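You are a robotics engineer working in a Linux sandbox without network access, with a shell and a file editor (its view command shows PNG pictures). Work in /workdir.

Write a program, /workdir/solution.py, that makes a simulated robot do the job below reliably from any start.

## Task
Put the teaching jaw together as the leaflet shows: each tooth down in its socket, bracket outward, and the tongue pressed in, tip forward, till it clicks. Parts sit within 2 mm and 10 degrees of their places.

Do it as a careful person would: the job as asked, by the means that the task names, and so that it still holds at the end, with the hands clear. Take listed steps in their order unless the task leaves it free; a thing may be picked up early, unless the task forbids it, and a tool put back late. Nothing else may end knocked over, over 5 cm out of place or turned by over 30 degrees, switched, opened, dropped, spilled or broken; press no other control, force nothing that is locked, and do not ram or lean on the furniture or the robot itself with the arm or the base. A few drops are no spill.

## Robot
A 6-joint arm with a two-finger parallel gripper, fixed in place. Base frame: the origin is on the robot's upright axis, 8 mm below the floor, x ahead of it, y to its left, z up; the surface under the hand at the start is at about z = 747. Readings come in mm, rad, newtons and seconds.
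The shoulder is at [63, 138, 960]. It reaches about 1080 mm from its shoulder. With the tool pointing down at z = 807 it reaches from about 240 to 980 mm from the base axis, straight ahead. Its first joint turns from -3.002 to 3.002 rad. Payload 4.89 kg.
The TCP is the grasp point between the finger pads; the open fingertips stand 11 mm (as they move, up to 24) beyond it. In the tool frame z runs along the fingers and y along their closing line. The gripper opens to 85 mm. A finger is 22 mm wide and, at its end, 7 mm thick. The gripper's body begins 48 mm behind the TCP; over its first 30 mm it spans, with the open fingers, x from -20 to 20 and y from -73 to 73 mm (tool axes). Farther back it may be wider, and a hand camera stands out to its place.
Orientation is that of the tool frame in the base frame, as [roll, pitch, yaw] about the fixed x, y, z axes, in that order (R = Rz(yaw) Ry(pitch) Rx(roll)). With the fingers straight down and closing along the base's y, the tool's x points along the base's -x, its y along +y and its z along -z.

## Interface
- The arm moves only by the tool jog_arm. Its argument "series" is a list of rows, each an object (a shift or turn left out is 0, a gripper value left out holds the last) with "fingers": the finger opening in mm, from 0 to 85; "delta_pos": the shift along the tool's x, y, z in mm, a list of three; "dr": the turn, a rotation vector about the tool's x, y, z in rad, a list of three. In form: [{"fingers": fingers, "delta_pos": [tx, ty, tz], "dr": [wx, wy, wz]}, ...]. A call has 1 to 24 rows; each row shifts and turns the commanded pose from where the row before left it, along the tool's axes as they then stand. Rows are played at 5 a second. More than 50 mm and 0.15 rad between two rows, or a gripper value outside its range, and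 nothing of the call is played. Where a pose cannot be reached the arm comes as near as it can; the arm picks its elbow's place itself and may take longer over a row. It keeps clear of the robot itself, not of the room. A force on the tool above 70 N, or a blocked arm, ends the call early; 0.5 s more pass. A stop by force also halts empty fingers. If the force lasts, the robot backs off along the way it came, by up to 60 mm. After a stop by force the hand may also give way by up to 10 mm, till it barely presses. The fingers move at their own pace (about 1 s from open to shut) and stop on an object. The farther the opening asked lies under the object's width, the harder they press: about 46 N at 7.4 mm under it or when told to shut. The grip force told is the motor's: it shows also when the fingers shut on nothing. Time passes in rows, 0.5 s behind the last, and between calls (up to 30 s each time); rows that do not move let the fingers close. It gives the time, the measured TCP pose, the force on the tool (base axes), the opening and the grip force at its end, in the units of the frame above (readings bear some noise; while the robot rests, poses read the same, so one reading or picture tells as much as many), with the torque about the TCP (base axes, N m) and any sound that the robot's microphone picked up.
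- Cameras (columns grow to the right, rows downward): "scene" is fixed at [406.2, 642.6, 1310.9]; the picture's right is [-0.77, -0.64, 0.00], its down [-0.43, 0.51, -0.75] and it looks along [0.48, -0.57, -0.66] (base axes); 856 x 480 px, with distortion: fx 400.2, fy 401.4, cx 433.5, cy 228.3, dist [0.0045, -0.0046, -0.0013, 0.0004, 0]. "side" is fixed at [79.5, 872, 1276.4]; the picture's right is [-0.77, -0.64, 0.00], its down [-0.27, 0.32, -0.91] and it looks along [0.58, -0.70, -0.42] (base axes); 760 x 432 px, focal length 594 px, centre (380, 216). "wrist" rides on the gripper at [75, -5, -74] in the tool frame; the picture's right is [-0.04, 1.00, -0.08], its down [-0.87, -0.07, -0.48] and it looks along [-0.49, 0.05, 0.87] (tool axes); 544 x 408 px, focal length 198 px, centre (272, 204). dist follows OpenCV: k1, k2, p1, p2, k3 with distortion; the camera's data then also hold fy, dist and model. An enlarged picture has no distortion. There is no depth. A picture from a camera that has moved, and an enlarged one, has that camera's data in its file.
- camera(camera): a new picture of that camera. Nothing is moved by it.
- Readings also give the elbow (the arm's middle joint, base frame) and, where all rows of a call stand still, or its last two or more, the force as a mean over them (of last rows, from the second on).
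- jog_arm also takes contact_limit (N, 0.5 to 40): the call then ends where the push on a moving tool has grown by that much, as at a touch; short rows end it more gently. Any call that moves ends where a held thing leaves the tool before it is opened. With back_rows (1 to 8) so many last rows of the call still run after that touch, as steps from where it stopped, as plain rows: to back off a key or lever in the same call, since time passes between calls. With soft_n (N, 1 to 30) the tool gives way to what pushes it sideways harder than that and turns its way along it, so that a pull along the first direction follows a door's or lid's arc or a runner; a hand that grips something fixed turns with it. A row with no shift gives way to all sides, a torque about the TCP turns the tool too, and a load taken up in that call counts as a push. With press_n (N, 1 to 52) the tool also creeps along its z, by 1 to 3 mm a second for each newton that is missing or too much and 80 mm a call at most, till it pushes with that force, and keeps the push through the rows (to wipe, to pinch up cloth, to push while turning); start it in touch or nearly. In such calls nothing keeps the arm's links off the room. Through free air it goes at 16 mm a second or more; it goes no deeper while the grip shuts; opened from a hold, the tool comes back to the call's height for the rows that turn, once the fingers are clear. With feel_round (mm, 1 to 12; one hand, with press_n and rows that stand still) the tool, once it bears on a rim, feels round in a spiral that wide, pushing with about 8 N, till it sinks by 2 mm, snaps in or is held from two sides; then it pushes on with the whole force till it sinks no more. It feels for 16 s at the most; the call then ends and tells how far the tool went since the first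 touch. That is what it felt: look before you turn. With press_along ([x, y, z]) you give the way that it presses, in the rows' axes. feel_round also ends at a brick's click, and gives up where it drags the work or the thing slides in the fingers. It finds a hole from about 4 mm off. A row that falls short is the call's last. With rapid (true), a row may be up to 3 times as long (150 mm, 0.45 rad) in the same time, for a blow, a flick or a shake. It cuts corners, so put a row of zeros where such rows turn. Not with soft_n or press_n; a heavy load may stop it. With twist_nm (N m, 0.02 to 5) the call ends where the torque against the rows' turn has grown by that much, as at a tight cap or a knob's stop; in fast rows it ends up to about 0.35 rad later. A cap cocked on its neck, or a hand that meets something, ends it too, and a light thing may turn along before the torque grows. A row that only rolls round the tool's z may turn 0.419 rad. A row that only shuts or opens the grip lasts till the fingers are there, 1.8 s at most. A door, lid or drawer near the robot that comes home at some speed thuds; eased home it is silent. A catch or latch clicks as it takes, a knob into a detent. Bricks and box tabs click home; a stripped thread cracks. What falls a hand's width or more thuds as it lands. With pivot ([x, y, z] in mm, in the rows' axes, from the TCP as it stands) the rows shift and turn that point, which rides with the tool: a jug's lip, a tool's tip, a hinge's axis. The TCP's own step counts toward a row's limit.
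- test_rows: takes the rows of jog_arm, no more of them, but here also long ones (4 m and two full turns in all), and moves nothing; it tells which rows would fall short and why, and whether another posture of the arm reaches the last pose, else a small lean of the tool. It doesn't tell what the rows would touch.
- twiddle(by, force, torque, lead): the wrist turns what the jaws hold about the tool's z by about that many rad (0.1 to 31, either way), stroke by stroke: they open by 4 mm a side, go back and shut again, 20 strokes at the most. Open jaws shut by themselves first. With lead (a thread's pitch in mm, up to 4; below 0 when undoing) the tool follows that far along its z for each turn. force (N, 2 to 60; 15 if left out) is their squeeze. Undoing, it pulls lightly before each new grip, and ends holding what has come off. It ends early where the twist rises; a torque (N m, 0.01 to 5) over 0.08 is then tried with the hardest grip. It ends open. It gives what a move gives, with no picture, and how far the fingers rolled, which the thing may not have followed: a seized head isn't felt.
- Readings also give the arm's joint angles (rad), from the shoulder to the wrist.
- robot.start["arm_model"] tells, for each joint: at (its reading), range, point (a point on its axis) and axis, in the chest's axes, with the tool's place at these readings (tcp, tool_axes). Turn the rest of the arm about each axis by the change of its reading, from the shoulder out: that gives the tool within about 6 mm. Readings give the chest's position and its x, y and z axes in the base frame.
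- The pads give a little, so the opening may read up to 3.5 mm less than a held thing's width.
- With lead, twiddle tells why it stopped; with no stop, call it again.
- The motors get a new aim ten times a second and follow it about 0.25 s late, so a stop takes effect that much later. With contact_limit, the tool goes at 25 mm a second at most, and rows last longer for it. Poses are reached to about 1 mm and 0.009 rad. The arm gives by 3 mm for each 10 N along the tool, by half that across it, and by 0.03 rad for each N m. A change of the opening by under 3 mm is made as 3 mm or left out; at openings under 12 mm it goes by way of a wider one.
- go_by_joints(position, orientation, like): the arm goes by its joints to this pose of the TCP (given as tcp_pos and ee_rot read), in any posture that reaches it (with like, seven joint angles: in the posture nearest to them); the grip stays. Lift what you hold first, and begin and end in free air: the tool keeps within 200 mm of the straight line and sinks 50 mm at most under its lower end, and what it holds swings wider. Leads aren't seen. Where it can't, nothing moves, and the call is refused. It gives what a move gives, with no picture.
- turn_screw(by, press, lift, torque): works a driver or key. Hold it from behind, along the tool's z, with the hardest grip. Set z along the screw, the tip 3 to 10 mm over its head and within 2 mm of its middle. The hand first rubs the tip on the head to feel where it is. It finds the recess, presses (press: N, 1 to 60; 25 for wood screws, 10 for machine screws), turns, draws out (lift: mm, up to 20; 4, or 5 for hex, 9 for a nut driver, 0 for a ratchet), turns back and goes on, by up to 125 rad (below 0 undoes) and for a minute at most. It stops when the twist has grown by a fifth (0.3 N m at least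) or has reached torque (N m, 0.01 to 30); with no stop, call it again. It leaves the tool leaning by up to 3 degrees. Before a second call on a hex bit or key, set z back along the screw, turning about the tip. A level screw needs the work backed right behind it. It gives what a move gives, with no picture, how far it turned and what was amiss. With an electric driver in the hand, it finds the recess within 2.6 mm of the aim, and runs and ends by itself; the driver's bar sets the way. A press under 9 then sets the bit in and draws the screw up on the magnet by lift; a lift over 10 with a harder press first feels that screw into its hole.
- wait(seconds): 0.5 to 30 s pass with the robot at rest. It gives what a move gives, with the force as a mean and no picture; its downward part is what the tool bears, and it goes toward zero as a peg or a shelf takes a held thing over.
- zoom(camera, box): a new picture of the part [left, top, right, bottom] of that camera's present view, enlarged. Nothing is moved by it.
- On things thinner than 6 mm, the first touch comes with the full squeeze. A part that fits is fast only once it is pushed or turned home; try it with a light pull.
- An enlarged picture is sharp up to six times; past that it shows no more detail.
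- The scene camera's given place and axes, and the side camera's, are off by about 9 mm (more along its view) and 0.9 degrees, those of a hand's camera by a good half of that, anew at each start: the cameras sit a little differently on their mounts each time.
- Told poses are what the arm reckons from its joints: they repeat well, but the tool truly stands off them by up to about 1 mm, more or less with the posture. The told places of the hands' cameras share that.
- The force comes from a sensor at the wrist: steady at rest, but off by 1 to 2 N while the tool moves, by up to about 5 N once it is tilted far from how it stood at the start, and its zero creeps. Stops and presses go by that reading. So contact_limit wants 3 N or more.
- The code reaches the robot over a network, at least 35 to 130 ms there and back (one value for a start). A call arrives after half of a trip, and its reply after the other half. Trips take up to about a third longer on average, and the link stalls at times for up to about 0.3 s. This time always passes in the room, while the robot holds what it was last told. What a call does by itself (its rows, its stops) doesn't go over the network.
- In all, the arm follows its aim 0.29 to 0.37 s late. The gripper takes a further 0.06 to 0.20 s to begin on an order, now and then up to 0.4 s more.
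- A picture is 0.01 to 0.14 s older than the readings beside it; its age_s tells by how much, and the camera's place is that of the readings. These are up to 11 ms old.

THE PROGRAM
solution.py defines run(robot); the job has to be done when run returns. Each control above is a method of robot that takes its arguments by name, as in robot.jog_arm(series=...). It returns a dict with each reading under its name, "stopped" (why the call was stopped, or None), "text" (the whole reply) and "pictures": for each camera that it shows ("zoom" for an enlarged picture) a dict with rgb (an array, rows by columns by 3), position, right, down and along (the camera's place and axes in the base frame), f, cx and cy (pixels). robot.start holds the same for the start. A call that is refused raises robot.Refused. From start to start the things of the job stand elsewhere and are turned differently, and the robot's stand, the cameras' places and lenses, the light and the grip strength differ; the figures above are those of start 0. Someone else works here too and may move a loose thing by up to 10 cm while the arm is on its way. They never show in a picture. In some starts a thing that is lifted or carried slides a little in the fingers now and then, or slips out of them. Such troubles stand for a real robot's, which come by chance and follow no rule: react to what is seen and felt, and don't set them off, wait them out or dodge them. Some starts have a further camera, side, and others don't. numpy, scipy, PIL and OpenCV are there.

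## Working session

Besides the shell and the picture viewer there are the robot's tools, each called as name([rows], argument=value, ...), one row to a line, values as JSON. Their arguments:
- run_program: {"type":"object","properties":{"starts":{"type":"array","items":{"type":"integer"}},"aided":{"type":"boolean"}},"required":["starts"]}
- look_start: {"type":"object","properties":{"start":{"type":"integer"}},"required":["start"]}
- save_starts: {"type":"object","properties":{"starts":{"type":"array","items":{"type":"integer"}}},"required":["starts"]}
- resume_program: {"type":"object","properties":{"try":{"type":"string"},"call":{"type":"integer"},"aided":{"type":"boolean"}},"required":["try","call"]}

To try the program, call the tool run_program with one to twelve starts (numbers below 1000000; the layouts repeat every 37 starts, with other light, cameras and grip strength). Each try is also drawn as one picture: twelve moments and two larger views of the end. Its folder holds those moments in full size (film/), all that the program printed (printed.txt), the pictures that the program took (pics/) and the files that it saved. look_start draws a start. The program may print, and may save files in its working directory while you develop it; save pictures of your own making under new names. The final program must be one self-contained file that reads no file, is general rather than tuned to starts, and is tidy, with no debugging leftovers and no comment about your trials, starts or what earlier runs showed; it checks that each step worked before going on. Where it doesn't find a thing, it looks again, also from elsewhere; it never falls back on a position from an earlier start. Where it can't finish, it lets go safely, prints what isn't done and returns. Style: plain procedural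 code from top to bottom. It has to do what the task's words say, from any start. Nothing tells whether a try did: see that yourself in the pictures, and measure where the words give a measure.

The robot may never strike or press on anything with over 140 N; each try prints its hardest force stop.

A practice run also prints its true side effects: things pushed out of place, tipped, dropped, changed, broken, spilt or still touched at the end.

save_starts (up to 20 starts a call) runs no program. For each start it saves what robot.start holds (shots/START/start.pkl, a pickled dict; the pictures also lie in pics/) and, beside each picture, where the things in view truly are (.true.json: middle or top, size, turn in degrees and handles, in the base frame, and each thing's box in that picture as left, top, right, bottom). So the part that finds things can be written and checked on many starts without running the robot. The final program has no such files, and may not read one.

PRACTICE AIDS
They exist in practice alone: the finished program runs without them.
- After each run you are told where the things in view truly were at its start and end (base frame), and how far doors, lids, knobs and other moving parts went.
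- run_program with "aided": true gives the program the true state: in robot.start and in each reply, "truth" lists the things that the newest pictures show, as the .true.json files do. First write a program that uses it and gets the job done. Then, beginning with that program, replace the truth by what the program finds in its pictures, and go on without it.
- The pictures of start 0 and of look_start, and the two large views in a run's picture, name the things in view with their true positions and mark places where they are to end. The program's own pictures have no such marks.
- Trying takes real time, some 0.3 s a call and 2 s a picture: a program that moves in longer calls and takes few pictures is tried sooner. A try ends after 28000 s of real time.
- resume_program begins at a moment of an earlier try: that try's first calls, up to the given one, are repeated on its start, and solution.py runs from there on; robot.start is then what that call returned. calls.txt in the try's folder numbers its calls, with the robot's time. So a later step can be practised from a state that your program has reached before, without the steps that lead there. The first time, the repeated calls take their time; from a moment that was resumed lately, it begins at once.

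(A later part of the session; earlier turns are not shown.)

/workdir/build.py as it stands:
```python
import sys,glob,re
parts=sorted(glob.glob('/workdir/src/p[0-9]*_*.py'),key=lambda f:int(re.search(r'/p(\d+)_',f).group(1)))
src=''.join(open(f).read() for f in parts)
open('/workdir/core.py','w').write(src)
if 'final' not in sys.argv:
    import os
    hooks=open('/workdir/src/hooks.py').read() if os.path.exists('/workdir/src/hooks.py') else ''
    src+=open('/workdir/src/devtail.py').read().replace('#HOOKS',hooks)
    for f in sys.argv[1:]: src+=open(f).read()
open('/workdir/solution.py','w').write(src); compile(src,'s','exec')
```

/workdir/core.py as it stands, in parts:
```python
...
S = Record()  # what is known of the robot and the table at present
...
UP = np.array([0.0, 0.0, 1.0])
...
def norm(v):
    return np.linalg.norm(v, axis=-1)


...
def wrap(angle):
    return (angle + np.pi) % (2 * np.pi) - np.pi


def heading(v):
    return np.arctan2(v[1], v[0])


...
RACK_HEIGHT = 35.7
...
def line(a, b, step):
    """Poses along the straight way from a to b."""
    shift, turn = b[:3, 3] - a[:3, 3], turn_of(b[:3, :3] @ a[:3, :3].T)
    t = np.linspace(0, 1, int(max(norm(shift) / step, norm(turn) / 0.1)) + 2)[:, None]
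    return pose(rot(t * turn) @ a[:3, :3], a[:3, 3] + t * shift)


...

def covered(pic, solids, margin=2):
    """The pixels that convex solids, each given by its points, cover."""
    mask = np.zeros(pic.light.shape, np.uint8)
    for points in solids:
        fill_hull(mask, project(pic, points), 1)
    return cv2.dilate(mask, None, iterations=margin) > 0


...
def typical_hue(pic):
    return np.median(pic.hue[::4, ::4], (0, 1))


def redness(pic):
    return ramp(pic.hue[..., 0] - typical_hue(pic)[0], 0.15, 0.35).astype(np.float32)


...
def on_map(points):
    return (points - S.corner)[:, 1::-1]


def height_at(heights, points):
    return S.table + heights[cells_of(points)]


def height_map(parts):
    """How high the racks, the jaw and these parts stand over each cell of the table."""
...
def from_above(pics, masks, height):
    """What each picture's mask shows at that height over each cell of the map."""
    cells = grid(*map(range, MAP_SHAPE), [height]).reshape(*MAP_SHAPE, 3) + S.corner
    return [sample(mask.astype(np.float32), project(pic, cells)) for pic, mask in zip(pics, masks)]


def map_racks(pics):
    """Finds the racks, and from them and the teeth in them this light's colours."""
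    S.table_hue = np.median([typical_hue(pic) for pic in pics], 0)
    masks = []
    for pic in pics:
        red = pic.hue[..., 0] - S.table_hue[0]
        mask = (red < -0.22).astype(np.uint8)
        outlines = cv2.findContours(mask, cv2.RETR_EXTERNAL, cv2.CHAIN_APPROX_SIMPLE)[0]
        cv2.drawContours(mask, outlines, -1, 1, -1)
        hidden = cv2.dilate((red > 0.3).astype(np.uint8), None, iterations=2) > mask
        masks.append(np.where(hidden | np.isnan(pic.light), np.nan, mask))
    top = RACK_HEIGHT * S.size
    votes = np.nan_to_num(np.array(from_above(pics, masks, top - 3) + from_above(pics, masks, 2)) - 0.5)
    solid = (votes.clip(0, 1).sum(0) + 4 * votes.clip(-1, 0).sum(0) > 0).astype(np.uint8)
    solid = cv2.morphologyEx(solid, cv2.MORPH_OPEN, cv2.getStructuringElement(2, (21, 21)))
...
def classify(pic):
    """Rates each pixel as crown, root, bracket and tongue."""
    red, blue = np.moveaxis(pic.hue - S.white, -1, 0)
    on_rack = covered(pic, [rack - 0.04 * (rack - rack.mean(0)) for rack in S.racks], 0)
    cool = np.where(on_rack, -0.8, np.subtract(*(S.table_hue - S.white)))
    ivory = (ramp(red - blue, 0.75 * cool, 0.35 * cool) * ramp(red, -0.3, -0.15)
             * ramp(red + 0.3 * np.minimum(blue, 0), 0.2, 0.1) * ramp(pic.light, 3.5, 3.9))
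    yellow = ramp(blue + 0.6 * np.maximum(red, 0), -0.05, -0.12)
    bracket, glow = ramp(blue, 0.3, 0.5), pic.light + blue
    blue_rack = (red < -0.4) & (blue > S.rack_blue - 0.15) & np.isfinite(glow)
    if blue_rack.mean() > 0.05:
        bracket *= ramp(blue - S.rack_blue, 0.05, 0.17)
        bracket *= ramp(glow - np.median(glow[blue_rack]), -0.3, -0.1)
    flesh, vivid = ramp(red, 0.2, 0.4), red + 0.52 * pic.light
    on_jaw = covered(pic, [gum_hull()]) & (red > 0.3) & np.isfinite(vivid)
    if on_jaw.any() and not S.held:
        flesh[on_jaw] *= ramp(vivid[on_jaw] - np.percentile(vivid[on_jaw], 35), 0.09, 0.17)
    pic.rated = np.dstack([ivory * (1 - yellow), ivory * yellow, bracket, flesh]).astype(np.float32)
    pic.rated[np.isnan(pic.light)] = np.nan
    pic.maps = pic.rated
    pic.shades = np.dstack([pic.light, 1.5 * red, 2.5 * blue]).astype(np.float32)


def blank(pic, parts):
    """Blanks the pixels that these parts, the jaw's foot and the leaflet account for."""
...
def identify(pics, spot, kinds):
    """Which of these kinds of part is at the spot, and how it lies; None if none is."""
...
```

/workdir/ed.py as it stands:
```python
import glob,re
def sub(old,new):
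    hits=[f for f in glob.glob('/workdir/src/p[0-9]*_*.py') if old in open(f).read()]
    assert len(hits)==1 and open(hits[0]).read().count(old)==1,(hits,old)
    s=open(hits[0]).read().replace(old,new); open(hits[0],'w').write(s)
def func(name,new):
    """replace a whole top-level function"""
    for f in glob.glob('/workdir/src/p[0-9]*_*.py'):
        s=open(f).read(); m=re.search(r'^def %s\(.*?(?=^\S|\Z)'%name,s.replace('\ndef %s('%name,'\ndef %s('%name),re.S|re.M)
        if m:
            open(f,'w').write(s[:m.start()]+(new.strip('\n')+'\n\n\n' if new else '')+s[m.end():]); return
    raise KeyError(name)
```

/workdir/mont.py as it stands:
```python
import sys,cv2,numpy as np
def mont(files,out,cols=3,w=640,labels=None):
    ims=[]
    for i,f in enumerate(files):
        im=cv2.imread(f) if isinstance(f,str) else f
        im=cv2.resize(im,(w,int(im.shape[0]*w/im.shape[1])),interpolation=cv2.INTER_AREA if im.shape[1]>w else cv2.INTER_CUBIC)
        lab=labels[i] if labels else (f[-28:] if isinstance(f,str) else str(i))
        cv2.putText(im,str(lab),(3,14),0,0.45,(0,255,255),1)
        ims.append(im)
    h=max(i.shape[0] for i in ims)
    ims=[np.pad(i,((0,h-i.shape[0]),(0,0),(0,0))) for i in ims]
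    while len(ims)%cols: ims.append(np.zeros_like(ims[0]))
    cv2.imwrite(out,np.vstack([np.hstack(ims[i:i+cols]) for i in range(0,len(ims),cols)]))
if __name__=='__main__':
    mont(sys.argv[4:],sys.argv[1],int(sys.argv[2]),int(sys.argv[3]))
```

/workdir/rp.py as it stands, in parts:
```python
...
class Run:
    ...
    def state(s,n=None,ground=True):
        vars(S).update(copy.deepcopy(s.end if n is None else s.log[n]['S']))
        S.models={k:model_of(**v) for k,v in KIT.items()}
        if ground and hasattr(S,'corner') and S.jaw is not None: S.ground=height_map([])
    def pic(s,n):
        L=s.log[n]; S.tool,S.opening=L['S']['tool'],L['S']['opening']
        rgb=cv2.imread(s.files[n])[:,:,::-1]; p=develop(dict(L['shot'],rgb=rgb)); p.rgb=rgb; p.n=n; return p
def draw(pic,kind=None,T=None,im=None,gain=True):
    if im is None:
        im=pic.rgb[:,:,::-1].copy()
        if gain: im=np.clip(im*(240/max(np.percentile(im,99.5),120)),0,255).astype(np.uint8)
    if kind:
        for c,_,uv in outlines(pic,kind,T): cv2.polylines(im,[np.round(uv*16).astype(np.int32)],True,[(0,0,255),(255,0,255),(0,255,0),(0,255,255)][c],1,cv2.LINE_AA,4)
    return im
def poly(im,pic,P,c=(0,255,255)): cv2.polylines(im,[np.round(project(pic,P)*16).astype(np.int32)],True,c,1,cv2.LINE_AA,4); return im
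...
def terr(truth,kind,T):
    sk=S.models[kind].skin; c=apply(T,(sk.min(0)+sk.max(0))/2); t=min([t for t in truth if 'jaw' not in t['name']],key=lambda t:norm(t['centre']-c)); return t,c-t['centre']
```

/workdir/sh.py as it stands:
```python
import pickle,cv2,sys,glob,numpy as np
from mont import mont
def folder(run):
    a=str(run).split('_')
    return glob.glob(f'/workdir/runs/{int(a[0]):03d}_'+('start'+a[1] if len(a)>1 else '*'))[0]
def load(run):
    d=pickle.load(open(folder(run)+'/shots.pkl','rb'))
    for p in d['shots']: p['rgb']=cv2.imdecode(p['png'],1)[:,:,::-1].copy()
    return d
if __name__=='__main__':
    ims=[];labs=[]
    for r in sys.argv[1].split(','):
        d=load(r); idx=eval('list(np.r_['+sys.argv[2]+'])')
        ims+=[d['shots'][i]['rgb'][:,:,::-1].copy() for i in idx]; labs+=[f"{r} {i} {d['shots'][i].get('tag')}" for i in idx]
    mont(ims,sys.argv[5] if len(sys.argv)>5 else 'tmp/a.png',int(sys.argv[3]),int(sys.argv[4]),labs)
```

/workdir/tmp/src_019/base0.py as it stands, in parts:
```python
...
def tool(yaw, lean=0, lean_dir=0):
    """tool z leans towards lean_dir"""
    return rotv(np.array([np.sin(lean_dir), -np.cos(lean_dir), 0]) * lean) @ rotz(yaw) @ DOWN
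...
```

View /workdir/runs/020_start15/film.png

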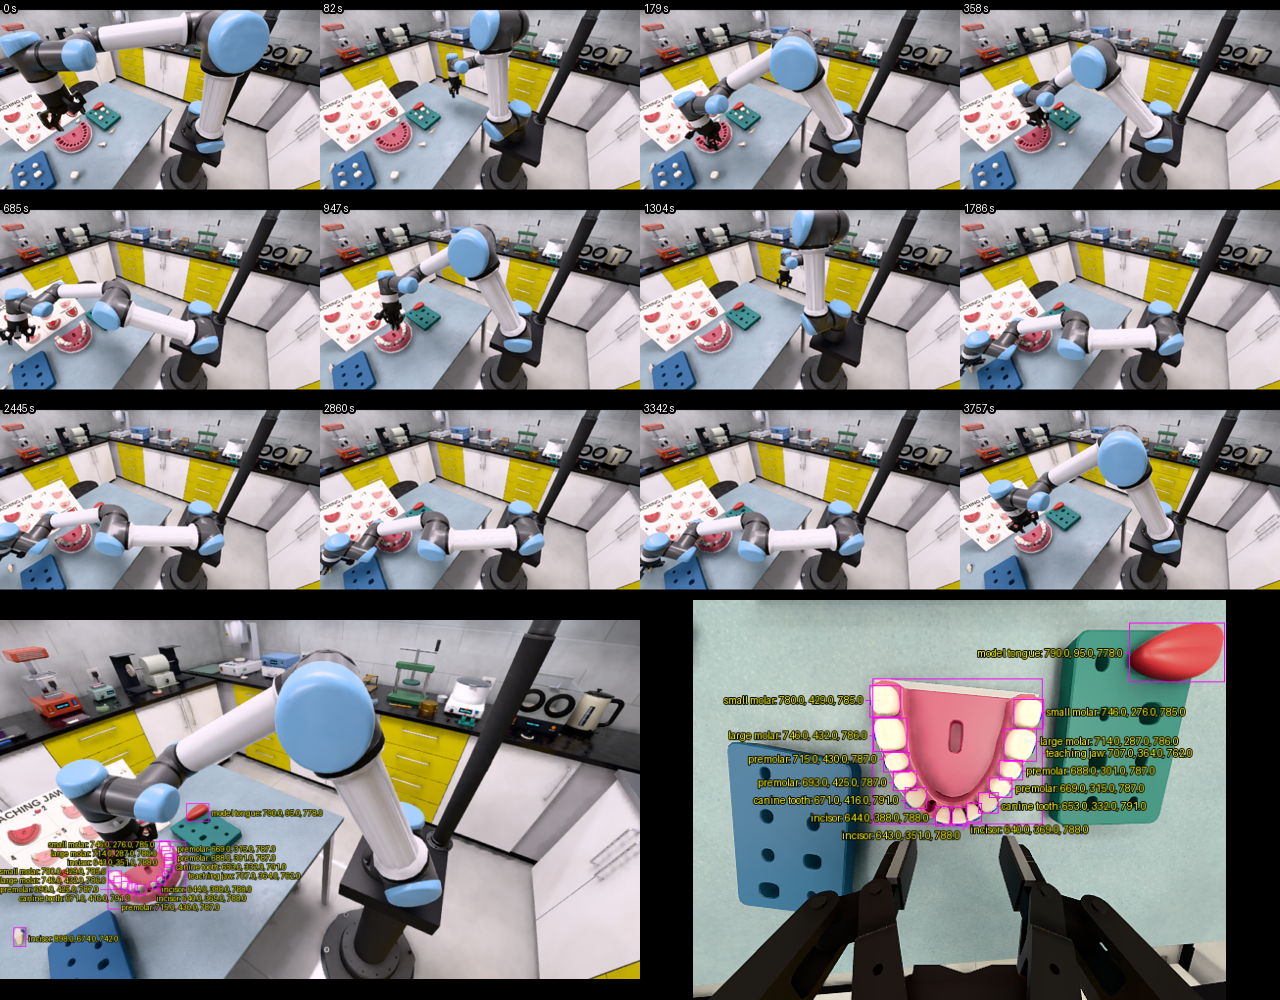

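```bash
cd /workdir && python3 - <<'E'
from rp import *
for name in ('19_15','20_15'):
    r=Run(name); last=None
    for n,L in enumerate(r.log):
        rk=[k.mean(0)[:2] for k in L['S']['racks'] if k.mean(0)[1]>400]
        if rk and (last is None or norm(rk[0]-last)>2): print(name,n,L['call'],rk[0]); last=rk[0]
    print(set(t['name'] for L in r.log for t in L['truth']))
r=Run('20_15'); r.state(0)
ims=[]
for n in (0,1,2,3,15,16):
    p=r.pic(n); im=draw(p)
    for k in S.racks: poly(im,p,k)
    ims.append(im)
mont(ims,'tmp/a.png',3,544)
E
```

```text
19_15 15 36 [719.61 622.29]
{'premolar', 'canine tooth', 'large molar', 'incisor', 'teaching jaw', 'model tongue', 'small molar'}
20_15 0 11 [719.61 622.29]
20_15 351 1208 [632.97 606.67]
{'premolar', 'canine tooth', 'large molar', 'incisor', 'teaching jaw', 'model tongue', 'small molar'}
```

View /workdir/tmp/a.png

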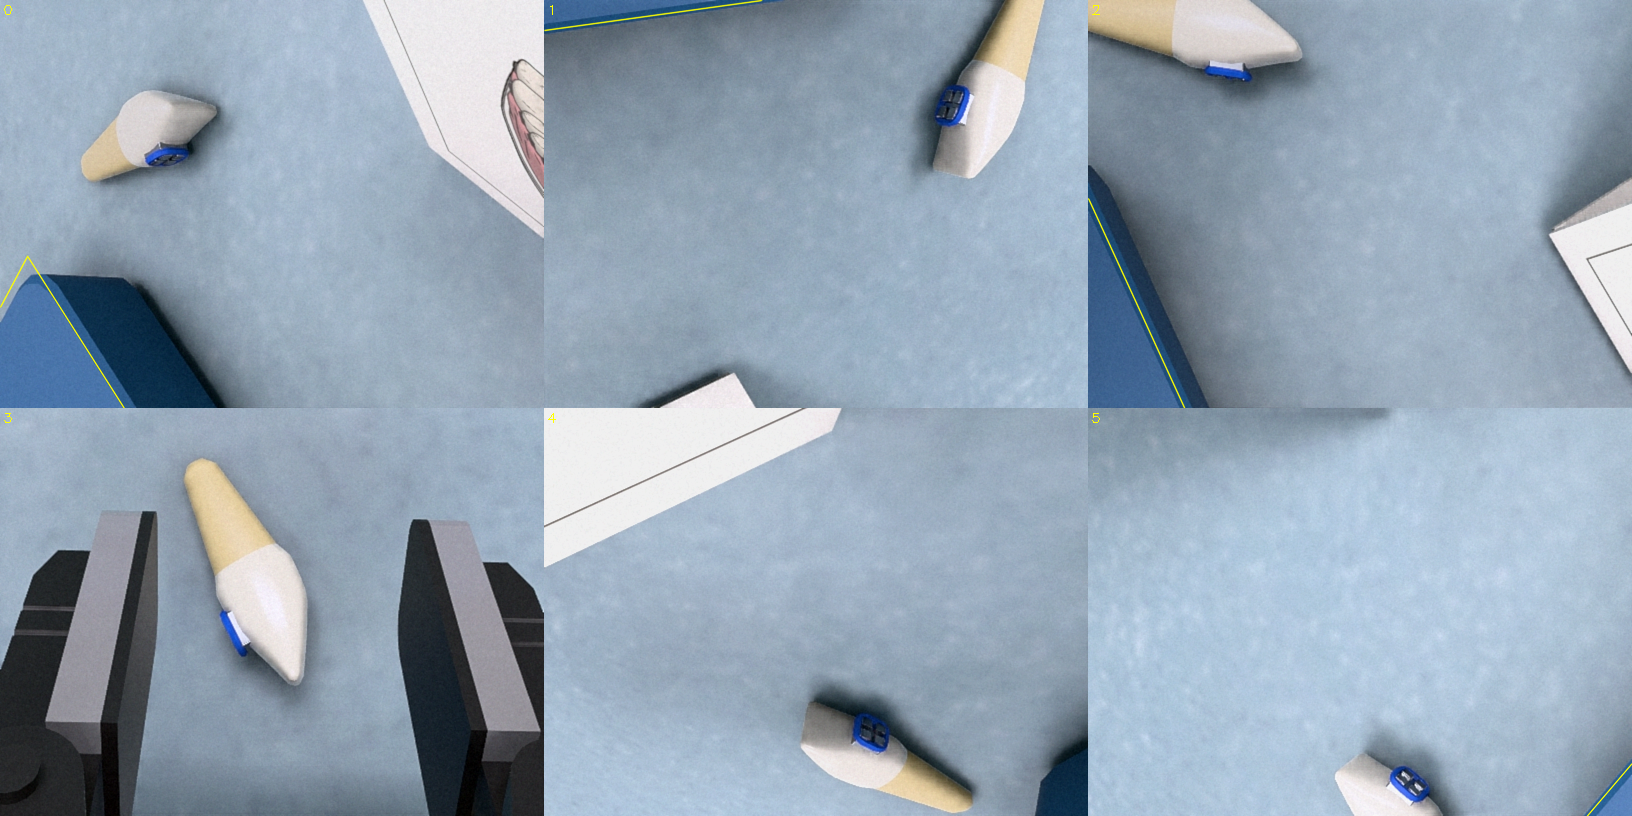

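```bash
cd /workdir && grep -n "#3[2-6][0-9] " runs/020_start15/dlog.txt | cut -c1-190; python3 - <<'E'
from rp import *
r=Run('20_15')
ims=[]
for n in range(330,352):
    r.state(n); p=r.pic(n); im=draw(p)
    for k in S.racks: poly(im,p,k)
    ims.append(im); print(n,r.log[n]['call'],r.log[n]['who'][-4:-1],len(S.racks),S.tool[:3,3])
mont(ims,'tmp/a.png',6,300,list(range(330,352)))
E
```

```text
261:best_grasp c1081 #320 incisor [906.7 670.3 743.4] tilt 82: None 1.5s
262:best_drag c1081 #320 lean 44 shift [-57.1 -31.1   0. ] from [906.7 670.3 743.4] 0.9s
263:lower c1084 #320 short 6.0 F[-1.  -0.1  1.9] 0.0s
264:  ident #320 [866.8 648.5 743.4] incisor 0.77  d[-0.3 -0.6 -0.4] tilt 82/83  0.2s
265:best_grasp c1095 #323 incisor [906.9 670.  743.2] tilt 82: None 1.5s
266:best_drag c1095 #323 lean 44 shift [-57.1 -31.1   0. ] from [906.9 670.  743.2] 0.9s
267:lower c1098 #323 short 5.9 F[-0.3 -0.2  1. ] 0.0s
268:  ident #323 [866.9 648.2 743.2] incisor 0.77  d[-0.4 -0.6 -0. ] tilt 82/83  0.2s
269:best_grasp c1109 #326 incisor [906.8 669.8 743.6] tilt 82: None 1.4s
270:best_drag c1109 #326 lean 44 shift [-57.1 -31.1   0. ] from [906.8 669.8 743.6] 1.0s
271:lower c1112 #326 short 5.6 F[-1.3  0.7  0. ] 0.0s
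272:  ident #326 [866.8 648.1 743.6] incisor 0.78  d[-0.1 -0.5 -0.4] tilt 82/83  0.2s
273:best_grasp c1123 #329 incisor [907.1 669.9 743.1] tilt 82: None 1.5s
274:best_drag c1123 #329 lean 44 shift [-57.1 -31.1   0. ] from [907.1 669.9 743.1] 1.0s
275:lower c1126 #329 short 6.0 F[-0.6  0.   1.2] 0.0s
276:  ident #329 [867.2 648.2 743.1] incisor 0.77  d[-0.3 -0.7 -0.3] tilt 82/83  0.2s
277:best_grasp c1137 #332 incisor [907.9 669.7 743.3] tilt 82: None 1.6s
278:best_drag c1137 #332 lean 44 shift [-47.2 -44.7   0. ] from [907.9 669.7 743.3] 1.0s
279:lower c1140 #332 short 4.5 F[-0.5  0.  -0.3] 0.0s
280:  ident #332 [874.9 638.4 743.3] incisor 0.76  d[ 0.  -1.2  0.6] tilt 82/83  0.2s
281:best_grasp c1150 #335 incisor [908.2 670.  744.2] tilt 82: None 1.6s
282:best_drag c1150 #335 lean 44 shift [-47.2 -44.7   0. ] from [908.2 670.  744.2] 0.9s
283:lower c1153 #335 short 3.4 F[-0.5 -0.1  0.9] 0.0s
284:  ident #335 [875.2 638.7 744.2] incisor 0.76  d[-0.7 -1.1  0.9] tilt 82/83  0.2s
285:best_grasp c1163 #338 incisor [908.4 670.2 744.4] tilt 83: None 1.7s
286:best_drag c1163 #338 lean 44 shift [-47.2 -44.7   0. ] from [908.4 670.2 744.4] 0.8s
287:lower c1166 #338 short 3.3 F[-2.  -0.6  4.8] 0.0s
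288:  ident #338 [875.4 638.9 744.4] incisor 0.76  d[-0.5 -1.1  1.3] tilt 82/83  0.2s
289:best_grasp c1176 #341 incisor [908.7 670.1 744.9] tilt 82: None 1.6s
290:best_drag c1176 #341 lean 46 shift [ -7.9 -12.8   0. ] from [908.7 670.1 744.9] 2.6s
291:lower c1179 #341 short 11.3 F[-0.5  0.6 -0.1] 0.0s
292:  ident #341 [903.2 661.1 744.9] incisor 0.78  d[ 0.2 -0.4  0.2] tilt 82/83  0.2s
293:best_grasp c1190 #344 incisor [909.4 670.8 743.8] tilt 83: None 1.7s
294:best_drag c1190 #344 None 2.9s
295:  ident #351 [ 421.9 -107.5  748.1] None 0.0s
296:  ident #354 [892.7 673.3 747.7] incisor 0.81  d[ 0.2 -0.7 -0. ] tilt 82/83  0.7s
297:survey c1194 #345 lack [0, 0, 0, 0, 0, 0] racks 2 3.4s
298:best_grasp c1218 #357 incisor [909.3 670.5 743.5] tilt 82: None 1.5s
299:best_drag c1218 #357 None 2.7s
300:  ident #364 [896.3 673.8 748.2] incisor 0.81  d[-0.2 -0.5  0.9] tilt 81/83  0.6s
301:survey c1222 #358 lack [0, 0, 0, 0, 0, 0] racks 2 3.0s
302:best_grasp c1240 #367 incisor [908.9 670.6 744.6] tilt 82: None 1.5s
303:best_drag c1240 #367 None 2.8s
308:survey c1244 #368 lack [0, 0, 0, 0, 0, 0] racks 1 7.1s
330 1134 ['measure', 'close_looks', 'look'] 1 [766.  601.9 868.2]
331 1137 ['measure', 'close_looks', 'look'] 1 [797.7 626.6 881.2]
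332 1146 ['measure', 'close_looks', 'look'] 1 [843.9 558.4 875. ]
333 1148 ['measure', 'close_looks', 'look'] 1 [872.7 613.8 865.6]
334 1150 ['measure', 'close_looks', 'look'] 1 [806.2 616.8 882.7]
335 1159 ['measure', 'close_looks', 'look'] 1 [844.  559.1 875.8]
336 1161 ['measure', 'close_looks', 'look'] 1 [872.3 613.4 867. ]
337 1163 ['measure', 'close_looks', 'look'] 1 [806.9 617.7 882.8]
338 1172 ['measure', 'close_looks', 'look'] 1 [843.7 559.7 875.5]
339 1174 ['measure', 'close_looks', 'look'] 1 [873.4 613.7 866.5]
340 1176 ['measure', 'close_looks', 'look'] 1 [807.2 618.  884.1]
341 1184 ['measure', 'close_looks', 'look'] 1 [900.7 572.3 871.3]
342 1187 ['measure', 'close_looks', 'look'] 1 [843.7 642.  888.1]
343 1190 ['measure', 'close_looks', 'look'] 1 [836.4 648.7 870.6]
344 1194 ['take_stock', 'check_jaw', 'look'] 1 [710.  306.5 927.4]
345 1196 ['g', 'survey', 'look'] 1 [ 490.6  583.3 1068.2]
346 1198 ['g', 'survey', 'look'] 1 [ 764.1  572.2 1061.1]
347 1200 ['g', 'survey', 'look'] 1 [ 744.6  257.8 1055.2]
348 1202 ['g', 'survey', 'look'] 1 [ 455.1  258.  1056.9]
349 1204 ['g', 'survey', 'look'] 1 [ 402.3  -23.9 1047.8]
350 1206 ['g', 'survey', 'look'] 1 [ 706.6  -41.1 1048.2]
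351 1208 ['measure', 'close_looks', 'look'] 2 [ 352.5 -206.   861.6]
```

View /workdir/tmp/a.png

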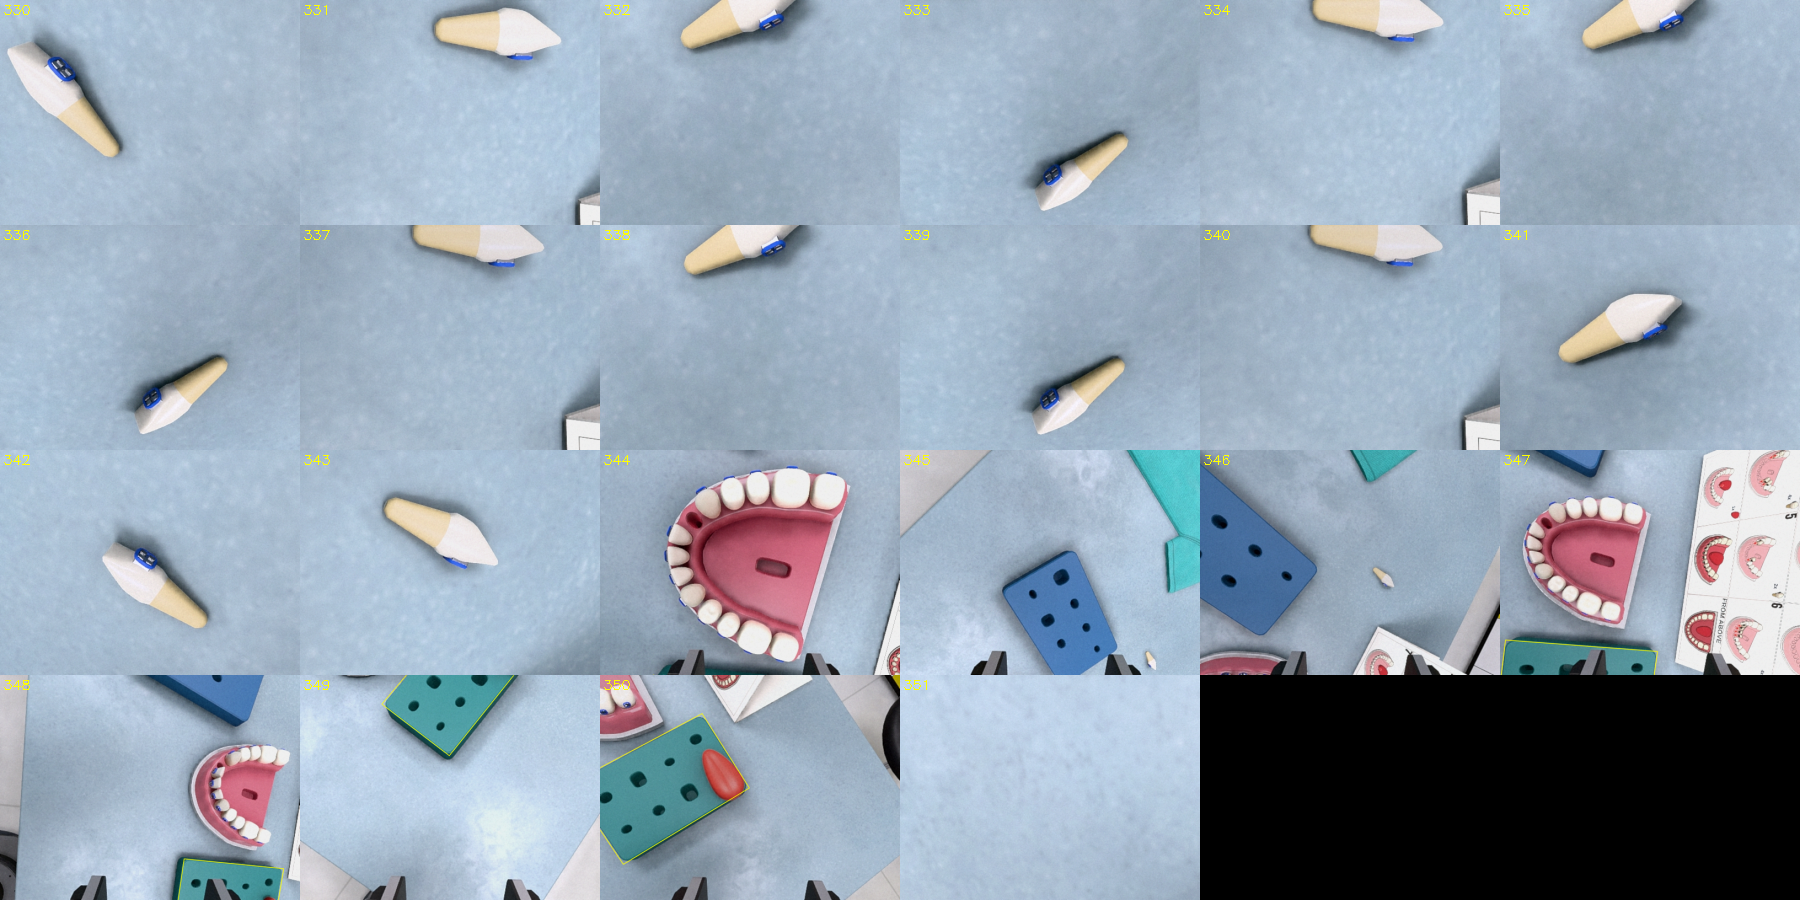

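```bash
cd /workdir && grep -H "^survey" runs/01[89]*/dlog.txt runs/020*/dlog.txt | grep -v "racks 2" | cut -c1-90 | head -30; grep -h "^survey" runs/01[89]*/dlog.txt runs/020*/dlog.txt | wc -l; cat > m4.py <<'E'
from rp import *
import core
def votes_of(name,n):
    r=Run(name); r.state(n+5); pics=[r.pic(i) for i in range(n,n+6)]
    keep={}; fa=core.from_above; V=[]
    core.from_above=lambda *a:(V.extend(fa(*a)),V[-6:])[1]
    map_racks(pics); core.from_above=fa
    v=np.nan_to_num(np.array(V)-0.5); im=np.dstack([0*v[0],v.clip(0,1).sum(0)*120,-v.clip(-1,0).sum(0)*120]).clip(0,255).astype(np.uint8)
    for k in S.racks: cv2.polylines(im,[on_map(k).astype(np.int32)],True,(255,255,255),1)
    return im[::-1,::-1],pics
if __name__=='__main__':
    ims=[]
    for a in sys.argv[1:]:
        name,n=a.split(':'); im,pics=votes_of(name,int(n)); ims+=[im,draw(pics[0]),draw(pics[1])]
    mont(ims,'tmp/a.png',3,520)
E
python3 m4.py 19_31:209 20_15:368
```

```text
runs/019_start20/dlog.txt:survey c21 #9 lack [1, 0, 2, 1, 1, 0] racks 1 49.3s
runs/019_start20/dlog.txt:survey c720 #248 lack [0, 0, 0, 0, 0, 0] racks 1 2.6s
runs/019_start20/dlog.txt:survey c905 #331 lack [0, 0, 0, 0, 0, 0] racks 1 2.8s
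runs/019_start31/dlog.txt:survey c22 #9 lack [1, 0, 2, 1, 0, 0] racks 1 30.7s
runs/019_start31/dlog.txt:survey c146 #69 lack [1, 0, 2, 1, 0, 0] racks 1 32.5s
runs/019_start31/dlog.txt:survey c552 #209 lack [0, 0, 0, 0, 1, 0] racks 1 5.1s
runs/019_start31/dlog.txt:survey c692 #276 lack [0, 0, 0, 0, 1, 0] racks 1 5.3s
runs/019_start31/dlog.txt:survey c756 #298 lack [0, 0, 0, 0, 1, 0] racks 1 5.4s
runs/019_start31/dlog.txt:survey c1019 #424 lack [0, 0, 0, 0, 1, 0] racks 1 5.7s
runs/019_start31/dlog.txt:survey c1119 #471 lack [0, 0, 0, 0, 1, 0] racks 1 6.1s
runs/019_start31/dlog.txt:survey c1265 #539 lack [0, 0, 0, 0, 1, 0] racks 1 8.2s
runs/019_start31/dlog.txt:survey c1474 #635 lack [0, 0, 0, 0, 1, 0] racks 1 4.9s
runs/019_start31/dlog.txt:survey c1588 #688 lack [0, 0, 0, 0, 1, 0] racks 1 5.6s
runs/019_start31/dlog.txt:survey c1654 #719 lack [0, 0, 0, 0, 1, 0] racks 1 8.8s
runs/019_start31/dlog.txt:survey c1681 #731 lack [0, 0, 0, 0, 1, 0] racks 1 6.2s
runs/019_start31/dlog.txt:survey c1715 #746 lack [0, 0, 0, 0, 1, 0] racks 1 5.9s
runs/019_start6/dlog.txt:survey c29 #12 lack [1, 1, 2, 1, 0, 0] racks 1 50.5s
runs/019_start6/dlog.txt:survey c180 #87 lack [1, 1, 2, 1, 0, 0] racks 1 28.3s
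runs/019_start6/dlog.txt:survey c247 #120 lack [1, 1, 2, 1, 0, 0] racks 1 32.2s
runs/019_start6/dlog.txt:survey c368 #169 lack [1, 1, 2, 1, 0, 0] racks 1 22.9s
runs/019_start6/dlog.txt:survey c434 #199 lack [1, 1, 2, 1, 0, 0] racks 1 40.2s
runs/019_start6/dlog.txt:survey c519 #241 lack [1, 1, 2, 1, 0, 0] racks 1 46.3s
runs/019_start6/dlog.txt:survey c625 #290 lack [1, 1, 2, 1, 0, 0] racks 1 28.3s
runs/019_start6/dlog.txt:survey c693 #320 lack [1, 1, 2, 1, 0, 0] racks 1 36.0s
runs/019_start6/dlog.txt:survey c774 #356 lack [1, 1, 2, 1, 0, 0] racks 1 32.0s
runs/019_start6/dlog.txt:survey c856 #393 lack [1, 0, 2, 1, 0, 0] racks 1 43.1s
runs/019_start6/dlog.txt:survey c947 #435 lack [1, 1, 2, 1, 0, 0] racks 1 42.9s
runs/019_start6/dlog.txt:survey c1043 #477 lack [1, 0, 2, 1, 0, 0] racks 1 22.2s
runs/019_start6/dlog.txt:survey c1114 #506 lack [1, 1, 2, 1, 0, 0] racks 1 36.6s
runs/019_start6/dlog.txt:survey c1194 #545 lack [1, 1, 2, 1, 0, 0] racks 1 22.2s
187
```

View /workdir/tmp/a.png

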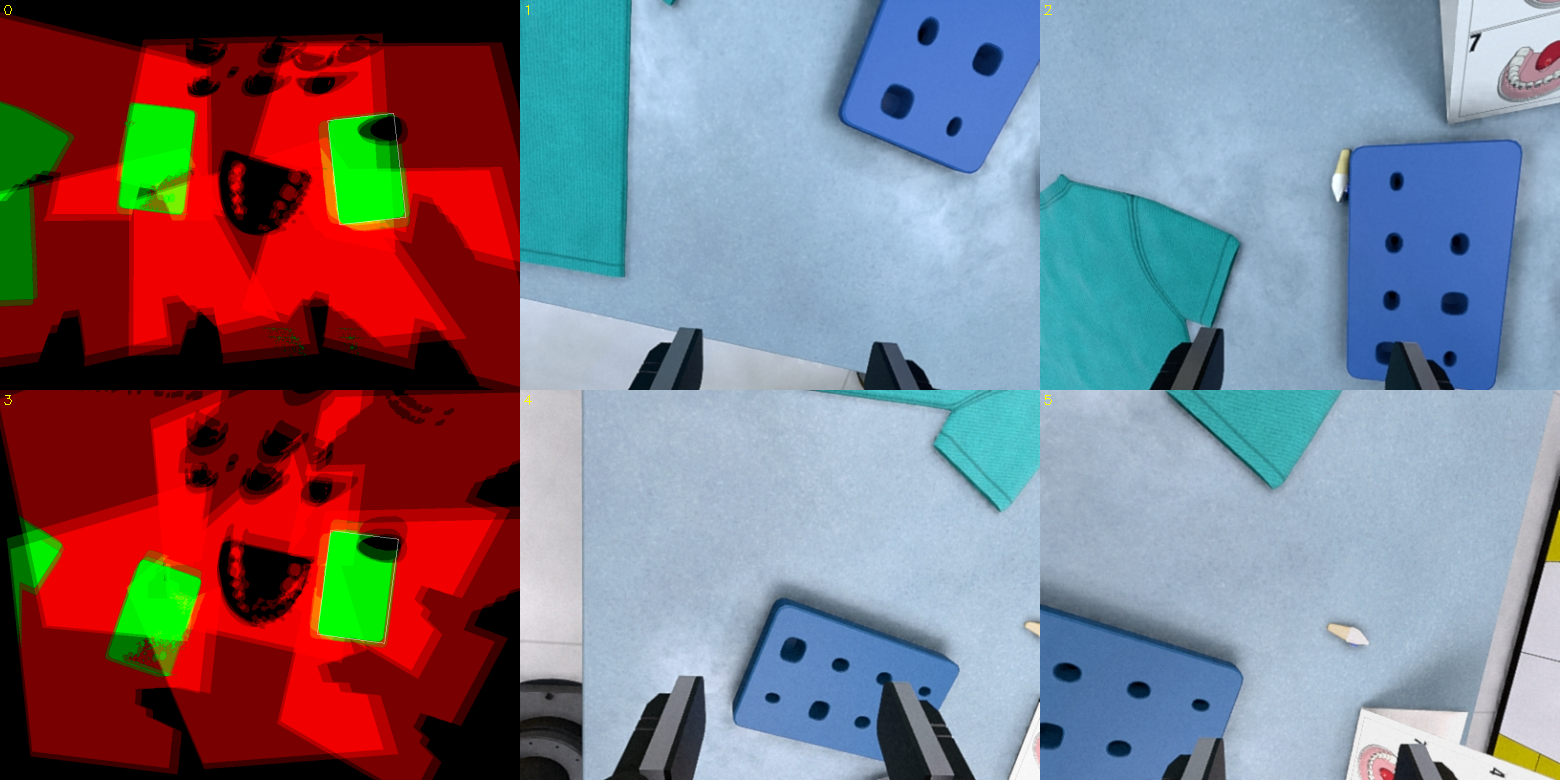

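```bash
cd /workdir && cat > m5.py <<'E'
from rp import *
import os
rows=[];ims=[]
for d in sorted(glob.glob('runs/01[4-9]_start*')):
    name=d[5:8].lstrip('0')+'_'+d.split('start')[1]
    try: r=Run(name)
    except Exception as e: continue
    ns=[n for n,L in enumerate(r.log) if 'survey' in L['who'] and 'measure' not in L['who'] and 'close_looks' not in L['who']][:6]
    if len(ns)<6: continue
    vars(S).update(r.end); pics=[r.pic(n) for n in ns]; th=np.median([typical_hue(p) for p in pics],0)
    H=np.vstack([(p.hue-th)[np.isfinite(p.light)] for p in pics[:2]+pics[4:]])
    im=np.histogram2d(H[:,1],H[:,0],[np.linspace(-0.5,1.3,181),np.linspace(-1.6,0.4,201)])[0]
    im=cv2.applyColorMap((np.log1p(im)*35).clip(0,255).astype(np.uint8),cv2.COLORMAP_JET)[::-1].copy()
    cv2.line(im,(138,0),(138,180),(255,255,255)); cv2.line(im,(0,110),(200,110),(255,255,255))
    ims.append(im); rows.append(name)
mont(ims,'tmp/a.png',9,200,rows)
E
python3 m5.py
```

```text
(no output)
```

View /workdir/tmp/a.png

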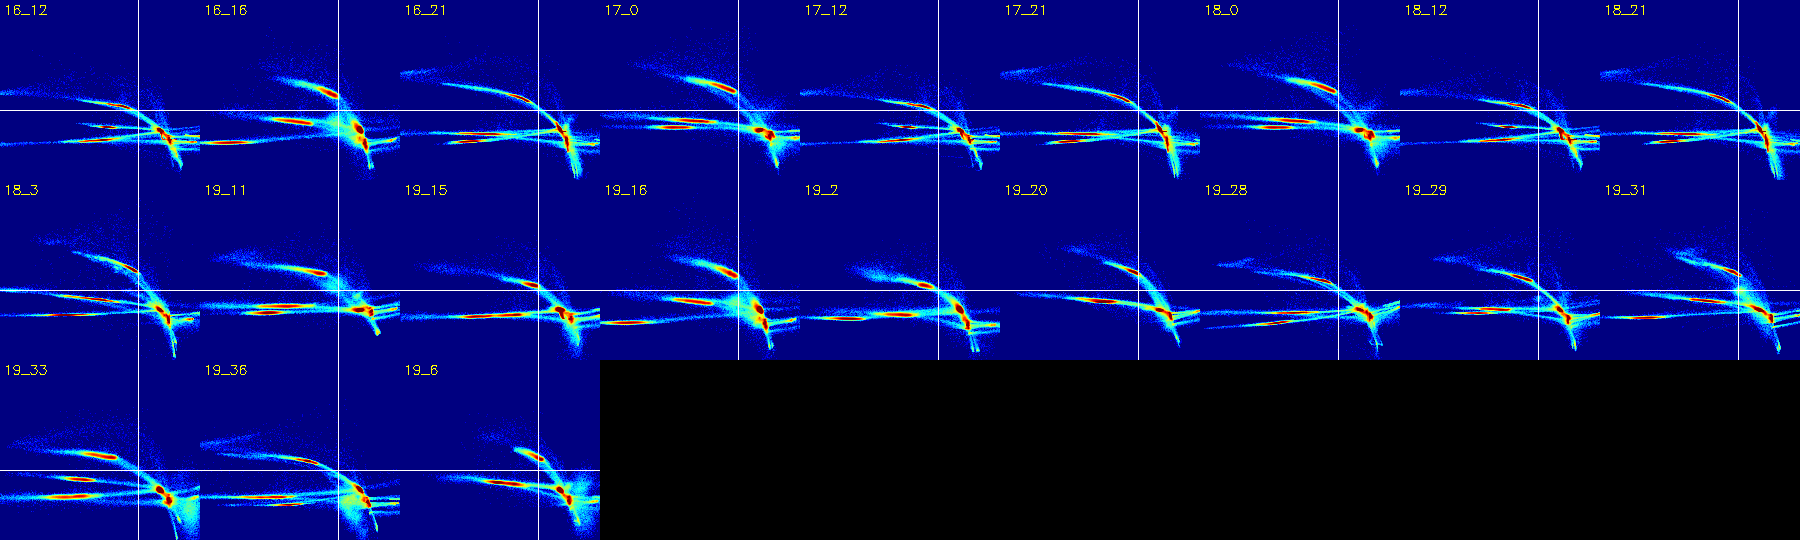

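```bash
cd /workdir && cat > e.py <<'E'
from ed import *
func('map_racks','''
def rack_coloured(hues):
    red, blue = np.moveaxis(hues - S.table_hue, -1, 0)
    return np.maximum(blue, 0) - red > 0.32


def map_racks(pics):
    """Finds the racks: blue or green blocks of the right size."""
    masks, top = [], RACK_HEIGHT * S.size
    for pic in pics:
        mask = rack_coloured(pic.hue).astype(np.uint8)
        cv2.drawContours(mask, contours(mask), -1, 1, -1)
        hidden = cv2.dilate(redness(pic).round(), None, iterations=2) > mask
        masks.append(np.where(hidden | np.isnan(pic.light), np.nan, mask - 0.5))
    votes = np.nan_to_num(from_above(pics, masks, top - 3) + from_above(pics, masks, 2))
    solid = (votes.clip(0, 1).sum(0) + 4 * votes.clip(-1, 0).sum(0) > 0).astype(np.uint8)
    disc = cv2.getStructuringElement(cv2.MORPH_ELLIPSE, (21, 21))
    for outline in contours(cv2.morphologyEx(solid, cv2.MORPH_OPEN, disc)):
        box = cv2.minAreaRect(outline)
        square = cv2.contourArea(cv2.convexHull(outline)) > 0.85 * np.prod(box[1])
        if square and 90 < min(box[1]) < 175 and 170 < max(box[1]) < 300:
            rack = np.c_[cv2.boxPoints(box)[:, ::-1], [top] * 4] + S.corner
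            S.racks = [old for old in S.racks if norm(old.mean(0) - rack.mean(0)) > 130] + [rack]


def learn_colours(pics):
    """Takes this light's colours from the racks and the teeth in them."""
    blues, whites = [], []
    for rack in S.racks:
        hues = np.vstack([pic.hue[covered(pic, [rack], 0) & np.isfinite(pic.light)]
                          for pic in pics])
        red = hues[:, 0] - S.table_hue[0]
        blues.append(np.percentile(hues[rack_coloured(hues), 1], 80))
        whites += list(hues[(red > 0.03) & (red < 0.25)])
    S.white = np.median(whites, 0) if len(whites) > 500 else S.table_hue + [0.1, -0.12]
    S.rack_blue = max(blues, default=S.white[1] + 0.5) - S.white[1]
''')
sub('''def covered(pic,''','''def contours(mask):
    return cv2.findContours(mask, cv2.RETR_EXTERNAL, cv2.CHAIN_APPROX_SIMPLE)[0]


def covered(pic,''')
sub('''    map_racks(pics)
    S.ground''','''    S.table_hue = np.median([typical_hue(pic) for pic in pics], 0)
    map_racks(pics)
    if S.white is None:
        learn_colours(pics)
    S.ground''')
sub("blue_rack = (red < -0.4) & (blue","blue_rack = (blue - red > 0.55) & (blue")
E
python3 e.py; python3 build.py; cat > m6.py <<'E'
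from rp import *
# replay the first survey's rack finding and all identifications of the first surveys
for name in sys.argv[1:]:
    r=Run(name)
    ns=[n for n,L in enumerate(r.log) if 'survey' in L['who'] and 'measure' not in L['who'] and 'close_looks' not in L['who']]
    r.state(ns[5]); pics=[r.pic(n) for n in ns[:6]]; S.table_hue=np.median([typical_hue(p) for p in pics],0); S.racks=[]; map_racks(pics); learn_colours(pics)
    keep={k:getattr(S,k) for k in ('racks','white','rack_blue','table_hue')}
    print(name,[(k.mean(0)[:2].round(),norm(k[1]-k[0]).round(),norm(k[2]-k[1]).round()) for k in S.racks],'%.2f'%S.rack_blue)
    out=[]
    for n,L in enumerate(r.log[:ns[6] if len(ns)>6 else 90]):
        if 'ident' in L:
            spot,kinds,idx,old=L['ident']; r.state(idx[-1]); vars(S).update(keep); S.ground=height_map([])
            ps=[r.pic(i) for i in idx]
            for p in ps: classify(p); blank(p,S.parts)
            if height_at(S.ground,spot)>spot[2]: spot=spot+35*UP
            if height_at(S.ground,spot)<S.table+20 : continue
            q=identify(ps,spot,kinds)
            if q:
                t,d=terr(r.truth,q.kind,q.T); out.append('%s%s %.2f(%s) %.1f y%d'%('' if q.kind in t['name'] else 'WRONG ',q.kind[:5],q.score,old and round(old.score,2),norm(d),np.degrees(wrap(heading(q.T[:,0])-np.radians(t['yaw'])))))
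            else: out.append('None%s(%s)'%(spot.round(),old and round(old.score,2)))
    print('  ','; '.join(out))
E
python3 m6.py 19_6 19_31 19_20 19_15 19_16 18_3 2>&1 | sed 's/np.float64//g; s/array//g'
```

```text
19_6 [(([635., 109.]), (148.0), (237.0)), (([578., 543.]), (149.0), (237.0))] 0.45
   tongu 0.94(0.94) 1.5 y0; canin 0.85(0.87) 0.9 y-1; large 0.93(0.92) 2.3 y0; small 0.93(0.92) 1.2 y0; incis 0.81(0.84) 0.9 y0; small 0.92(None) 0.8 y0; premo 0.87(None) 2.1 y0; small 0.91(None) 0.9 y0; small 0.87(None) 0.6 y0; premo 0.86(None) 1.8 y0; large 0.91(None) 0.8 y0; premo 0.89(None) 0.5 y0; canin 0.87(None) 0.8 y-1; large 0.91(None) 0.8 y0; large 0.89(None) 0.8 y0; premo 0.87(None) 0.7 y0; premo 0.84(None) 0.6 y0; canin 0.85(None) 0.7 y-1
19_31 [(([762., 544.]), (243.0), (152.0)), (([741.,  59.]), (153.0), (242.0))] 0.50
   tongu 0.94(0.94) 1.5 y0; incis 0.88(0.83) 2.1 y-1; canin 0.90(0.87) 2.0 y0; large 0.94(0.93) 2.1 y0; small 0.93(0.92) 2.1 y0; incis 0.89(0.85) 2.2 y0; premo 0.89(None) 1.6 y0; premo 0.87(None) 2.0 y-2; small 0.88(None) 0.7 y0; canin 0.88(None) 0.6 y1; premo 0.88(None) 0.7 y1; canin 0.86(None) 0.7 y0; premo 0.84(None) 0.8 y0
19_20 [(([726., 179.]), (151.0), (242.0)), (([691., 645.]), (243.0), (152.0))] 0.47
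   tongu 0.94(0.94) 0.5 y0; canin 0.90(0.87) 0.3 y-1; large 0.91(0.91) 1.0 y0; small 0.89(0.88) 0.9 y0; incis 0.88(0.84) 1.3 y0; premo 0.88(None) 1.1 y0; premo 0.88(None) 1.2 y-1; small 0.87(None) 0.7 y0; premo 0.86(None) 1.6 y0; small 0.89(None) 0.8 y0; incis 0.83(None) 0.8 y0; premo 0.88(None) 1.1 y-1; canin 0.86(None) 1.2 y1; premo 0.86(None) 0.6 y0; incis 0.79(None) 0.9 y0; canin 0.85(None) 1.4 y0
19_15 [(([720., 622.]), (241.0), (152.0)), (([704., 141.]), (241.0), (151.0))] 0.35
   tongu 0.94(0.94) 1.0 y0; large 0.94(0.94) 1.3 y0; canin 0.91(0.91) 1.3 y0; incis 0.86(0.86) 1.3 y1; small 0.92(0.92) 0.6 y0; premo 0.90(0.89) 1.5 y-1; small 0.93(0.93) 1.6 y0; canin 0.91(0.91) 1.0 y0; premo 0.89(0.9) 1.8 y-1
19_16 [(([759., 473.]), (233.0), (147.0)), (([715., -16.]), (147.0), (233.0))] 0.57
   tongu 0.94(0.94) 0.5 y0; canin 0.86(0.86) 0.7 y0; large 0.91(0.9) 0.6 y0; small 0.91(0.91) 1.0 y0; incis 0.89(0.89) 1.5 y1; premo 0.91(0.91) 1.2 y0; small 0.89(0.89) 1.4 y0; premo 0.86(0.87) 1.4 y1; canin 0.86(0.86) 0.7 y0; premo 0.87(0.87) 1.2 y0; large 0.91(0.91) 0.6 y0
18_3 [(([776., 543.]), (248.0), (156.0)), (([765.,  71.]), (250.0), (157.0))] 0.54
Traceback (most recent call last):
  File "/workdir/m6.py", line 14, in <module>
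    for p in ps: classify(p); blank(p,S.parts)
                              ~~~~~^^^^^^^^^^^
  File "/workdir/core.py", line 817, in blank
    stand = apply(S.leaflet.T, np.vstack([side, side * [1, -1, 1]]) * S.leaflet.size)
                               ~~~~~~~~~~~~~~~~~~~~~~~~~~~~~~~~~~~~~^~~~~~~~~~~~~~~~
ValueError: operands could not be broadcast together with shapes (6,3) (2,) 
```

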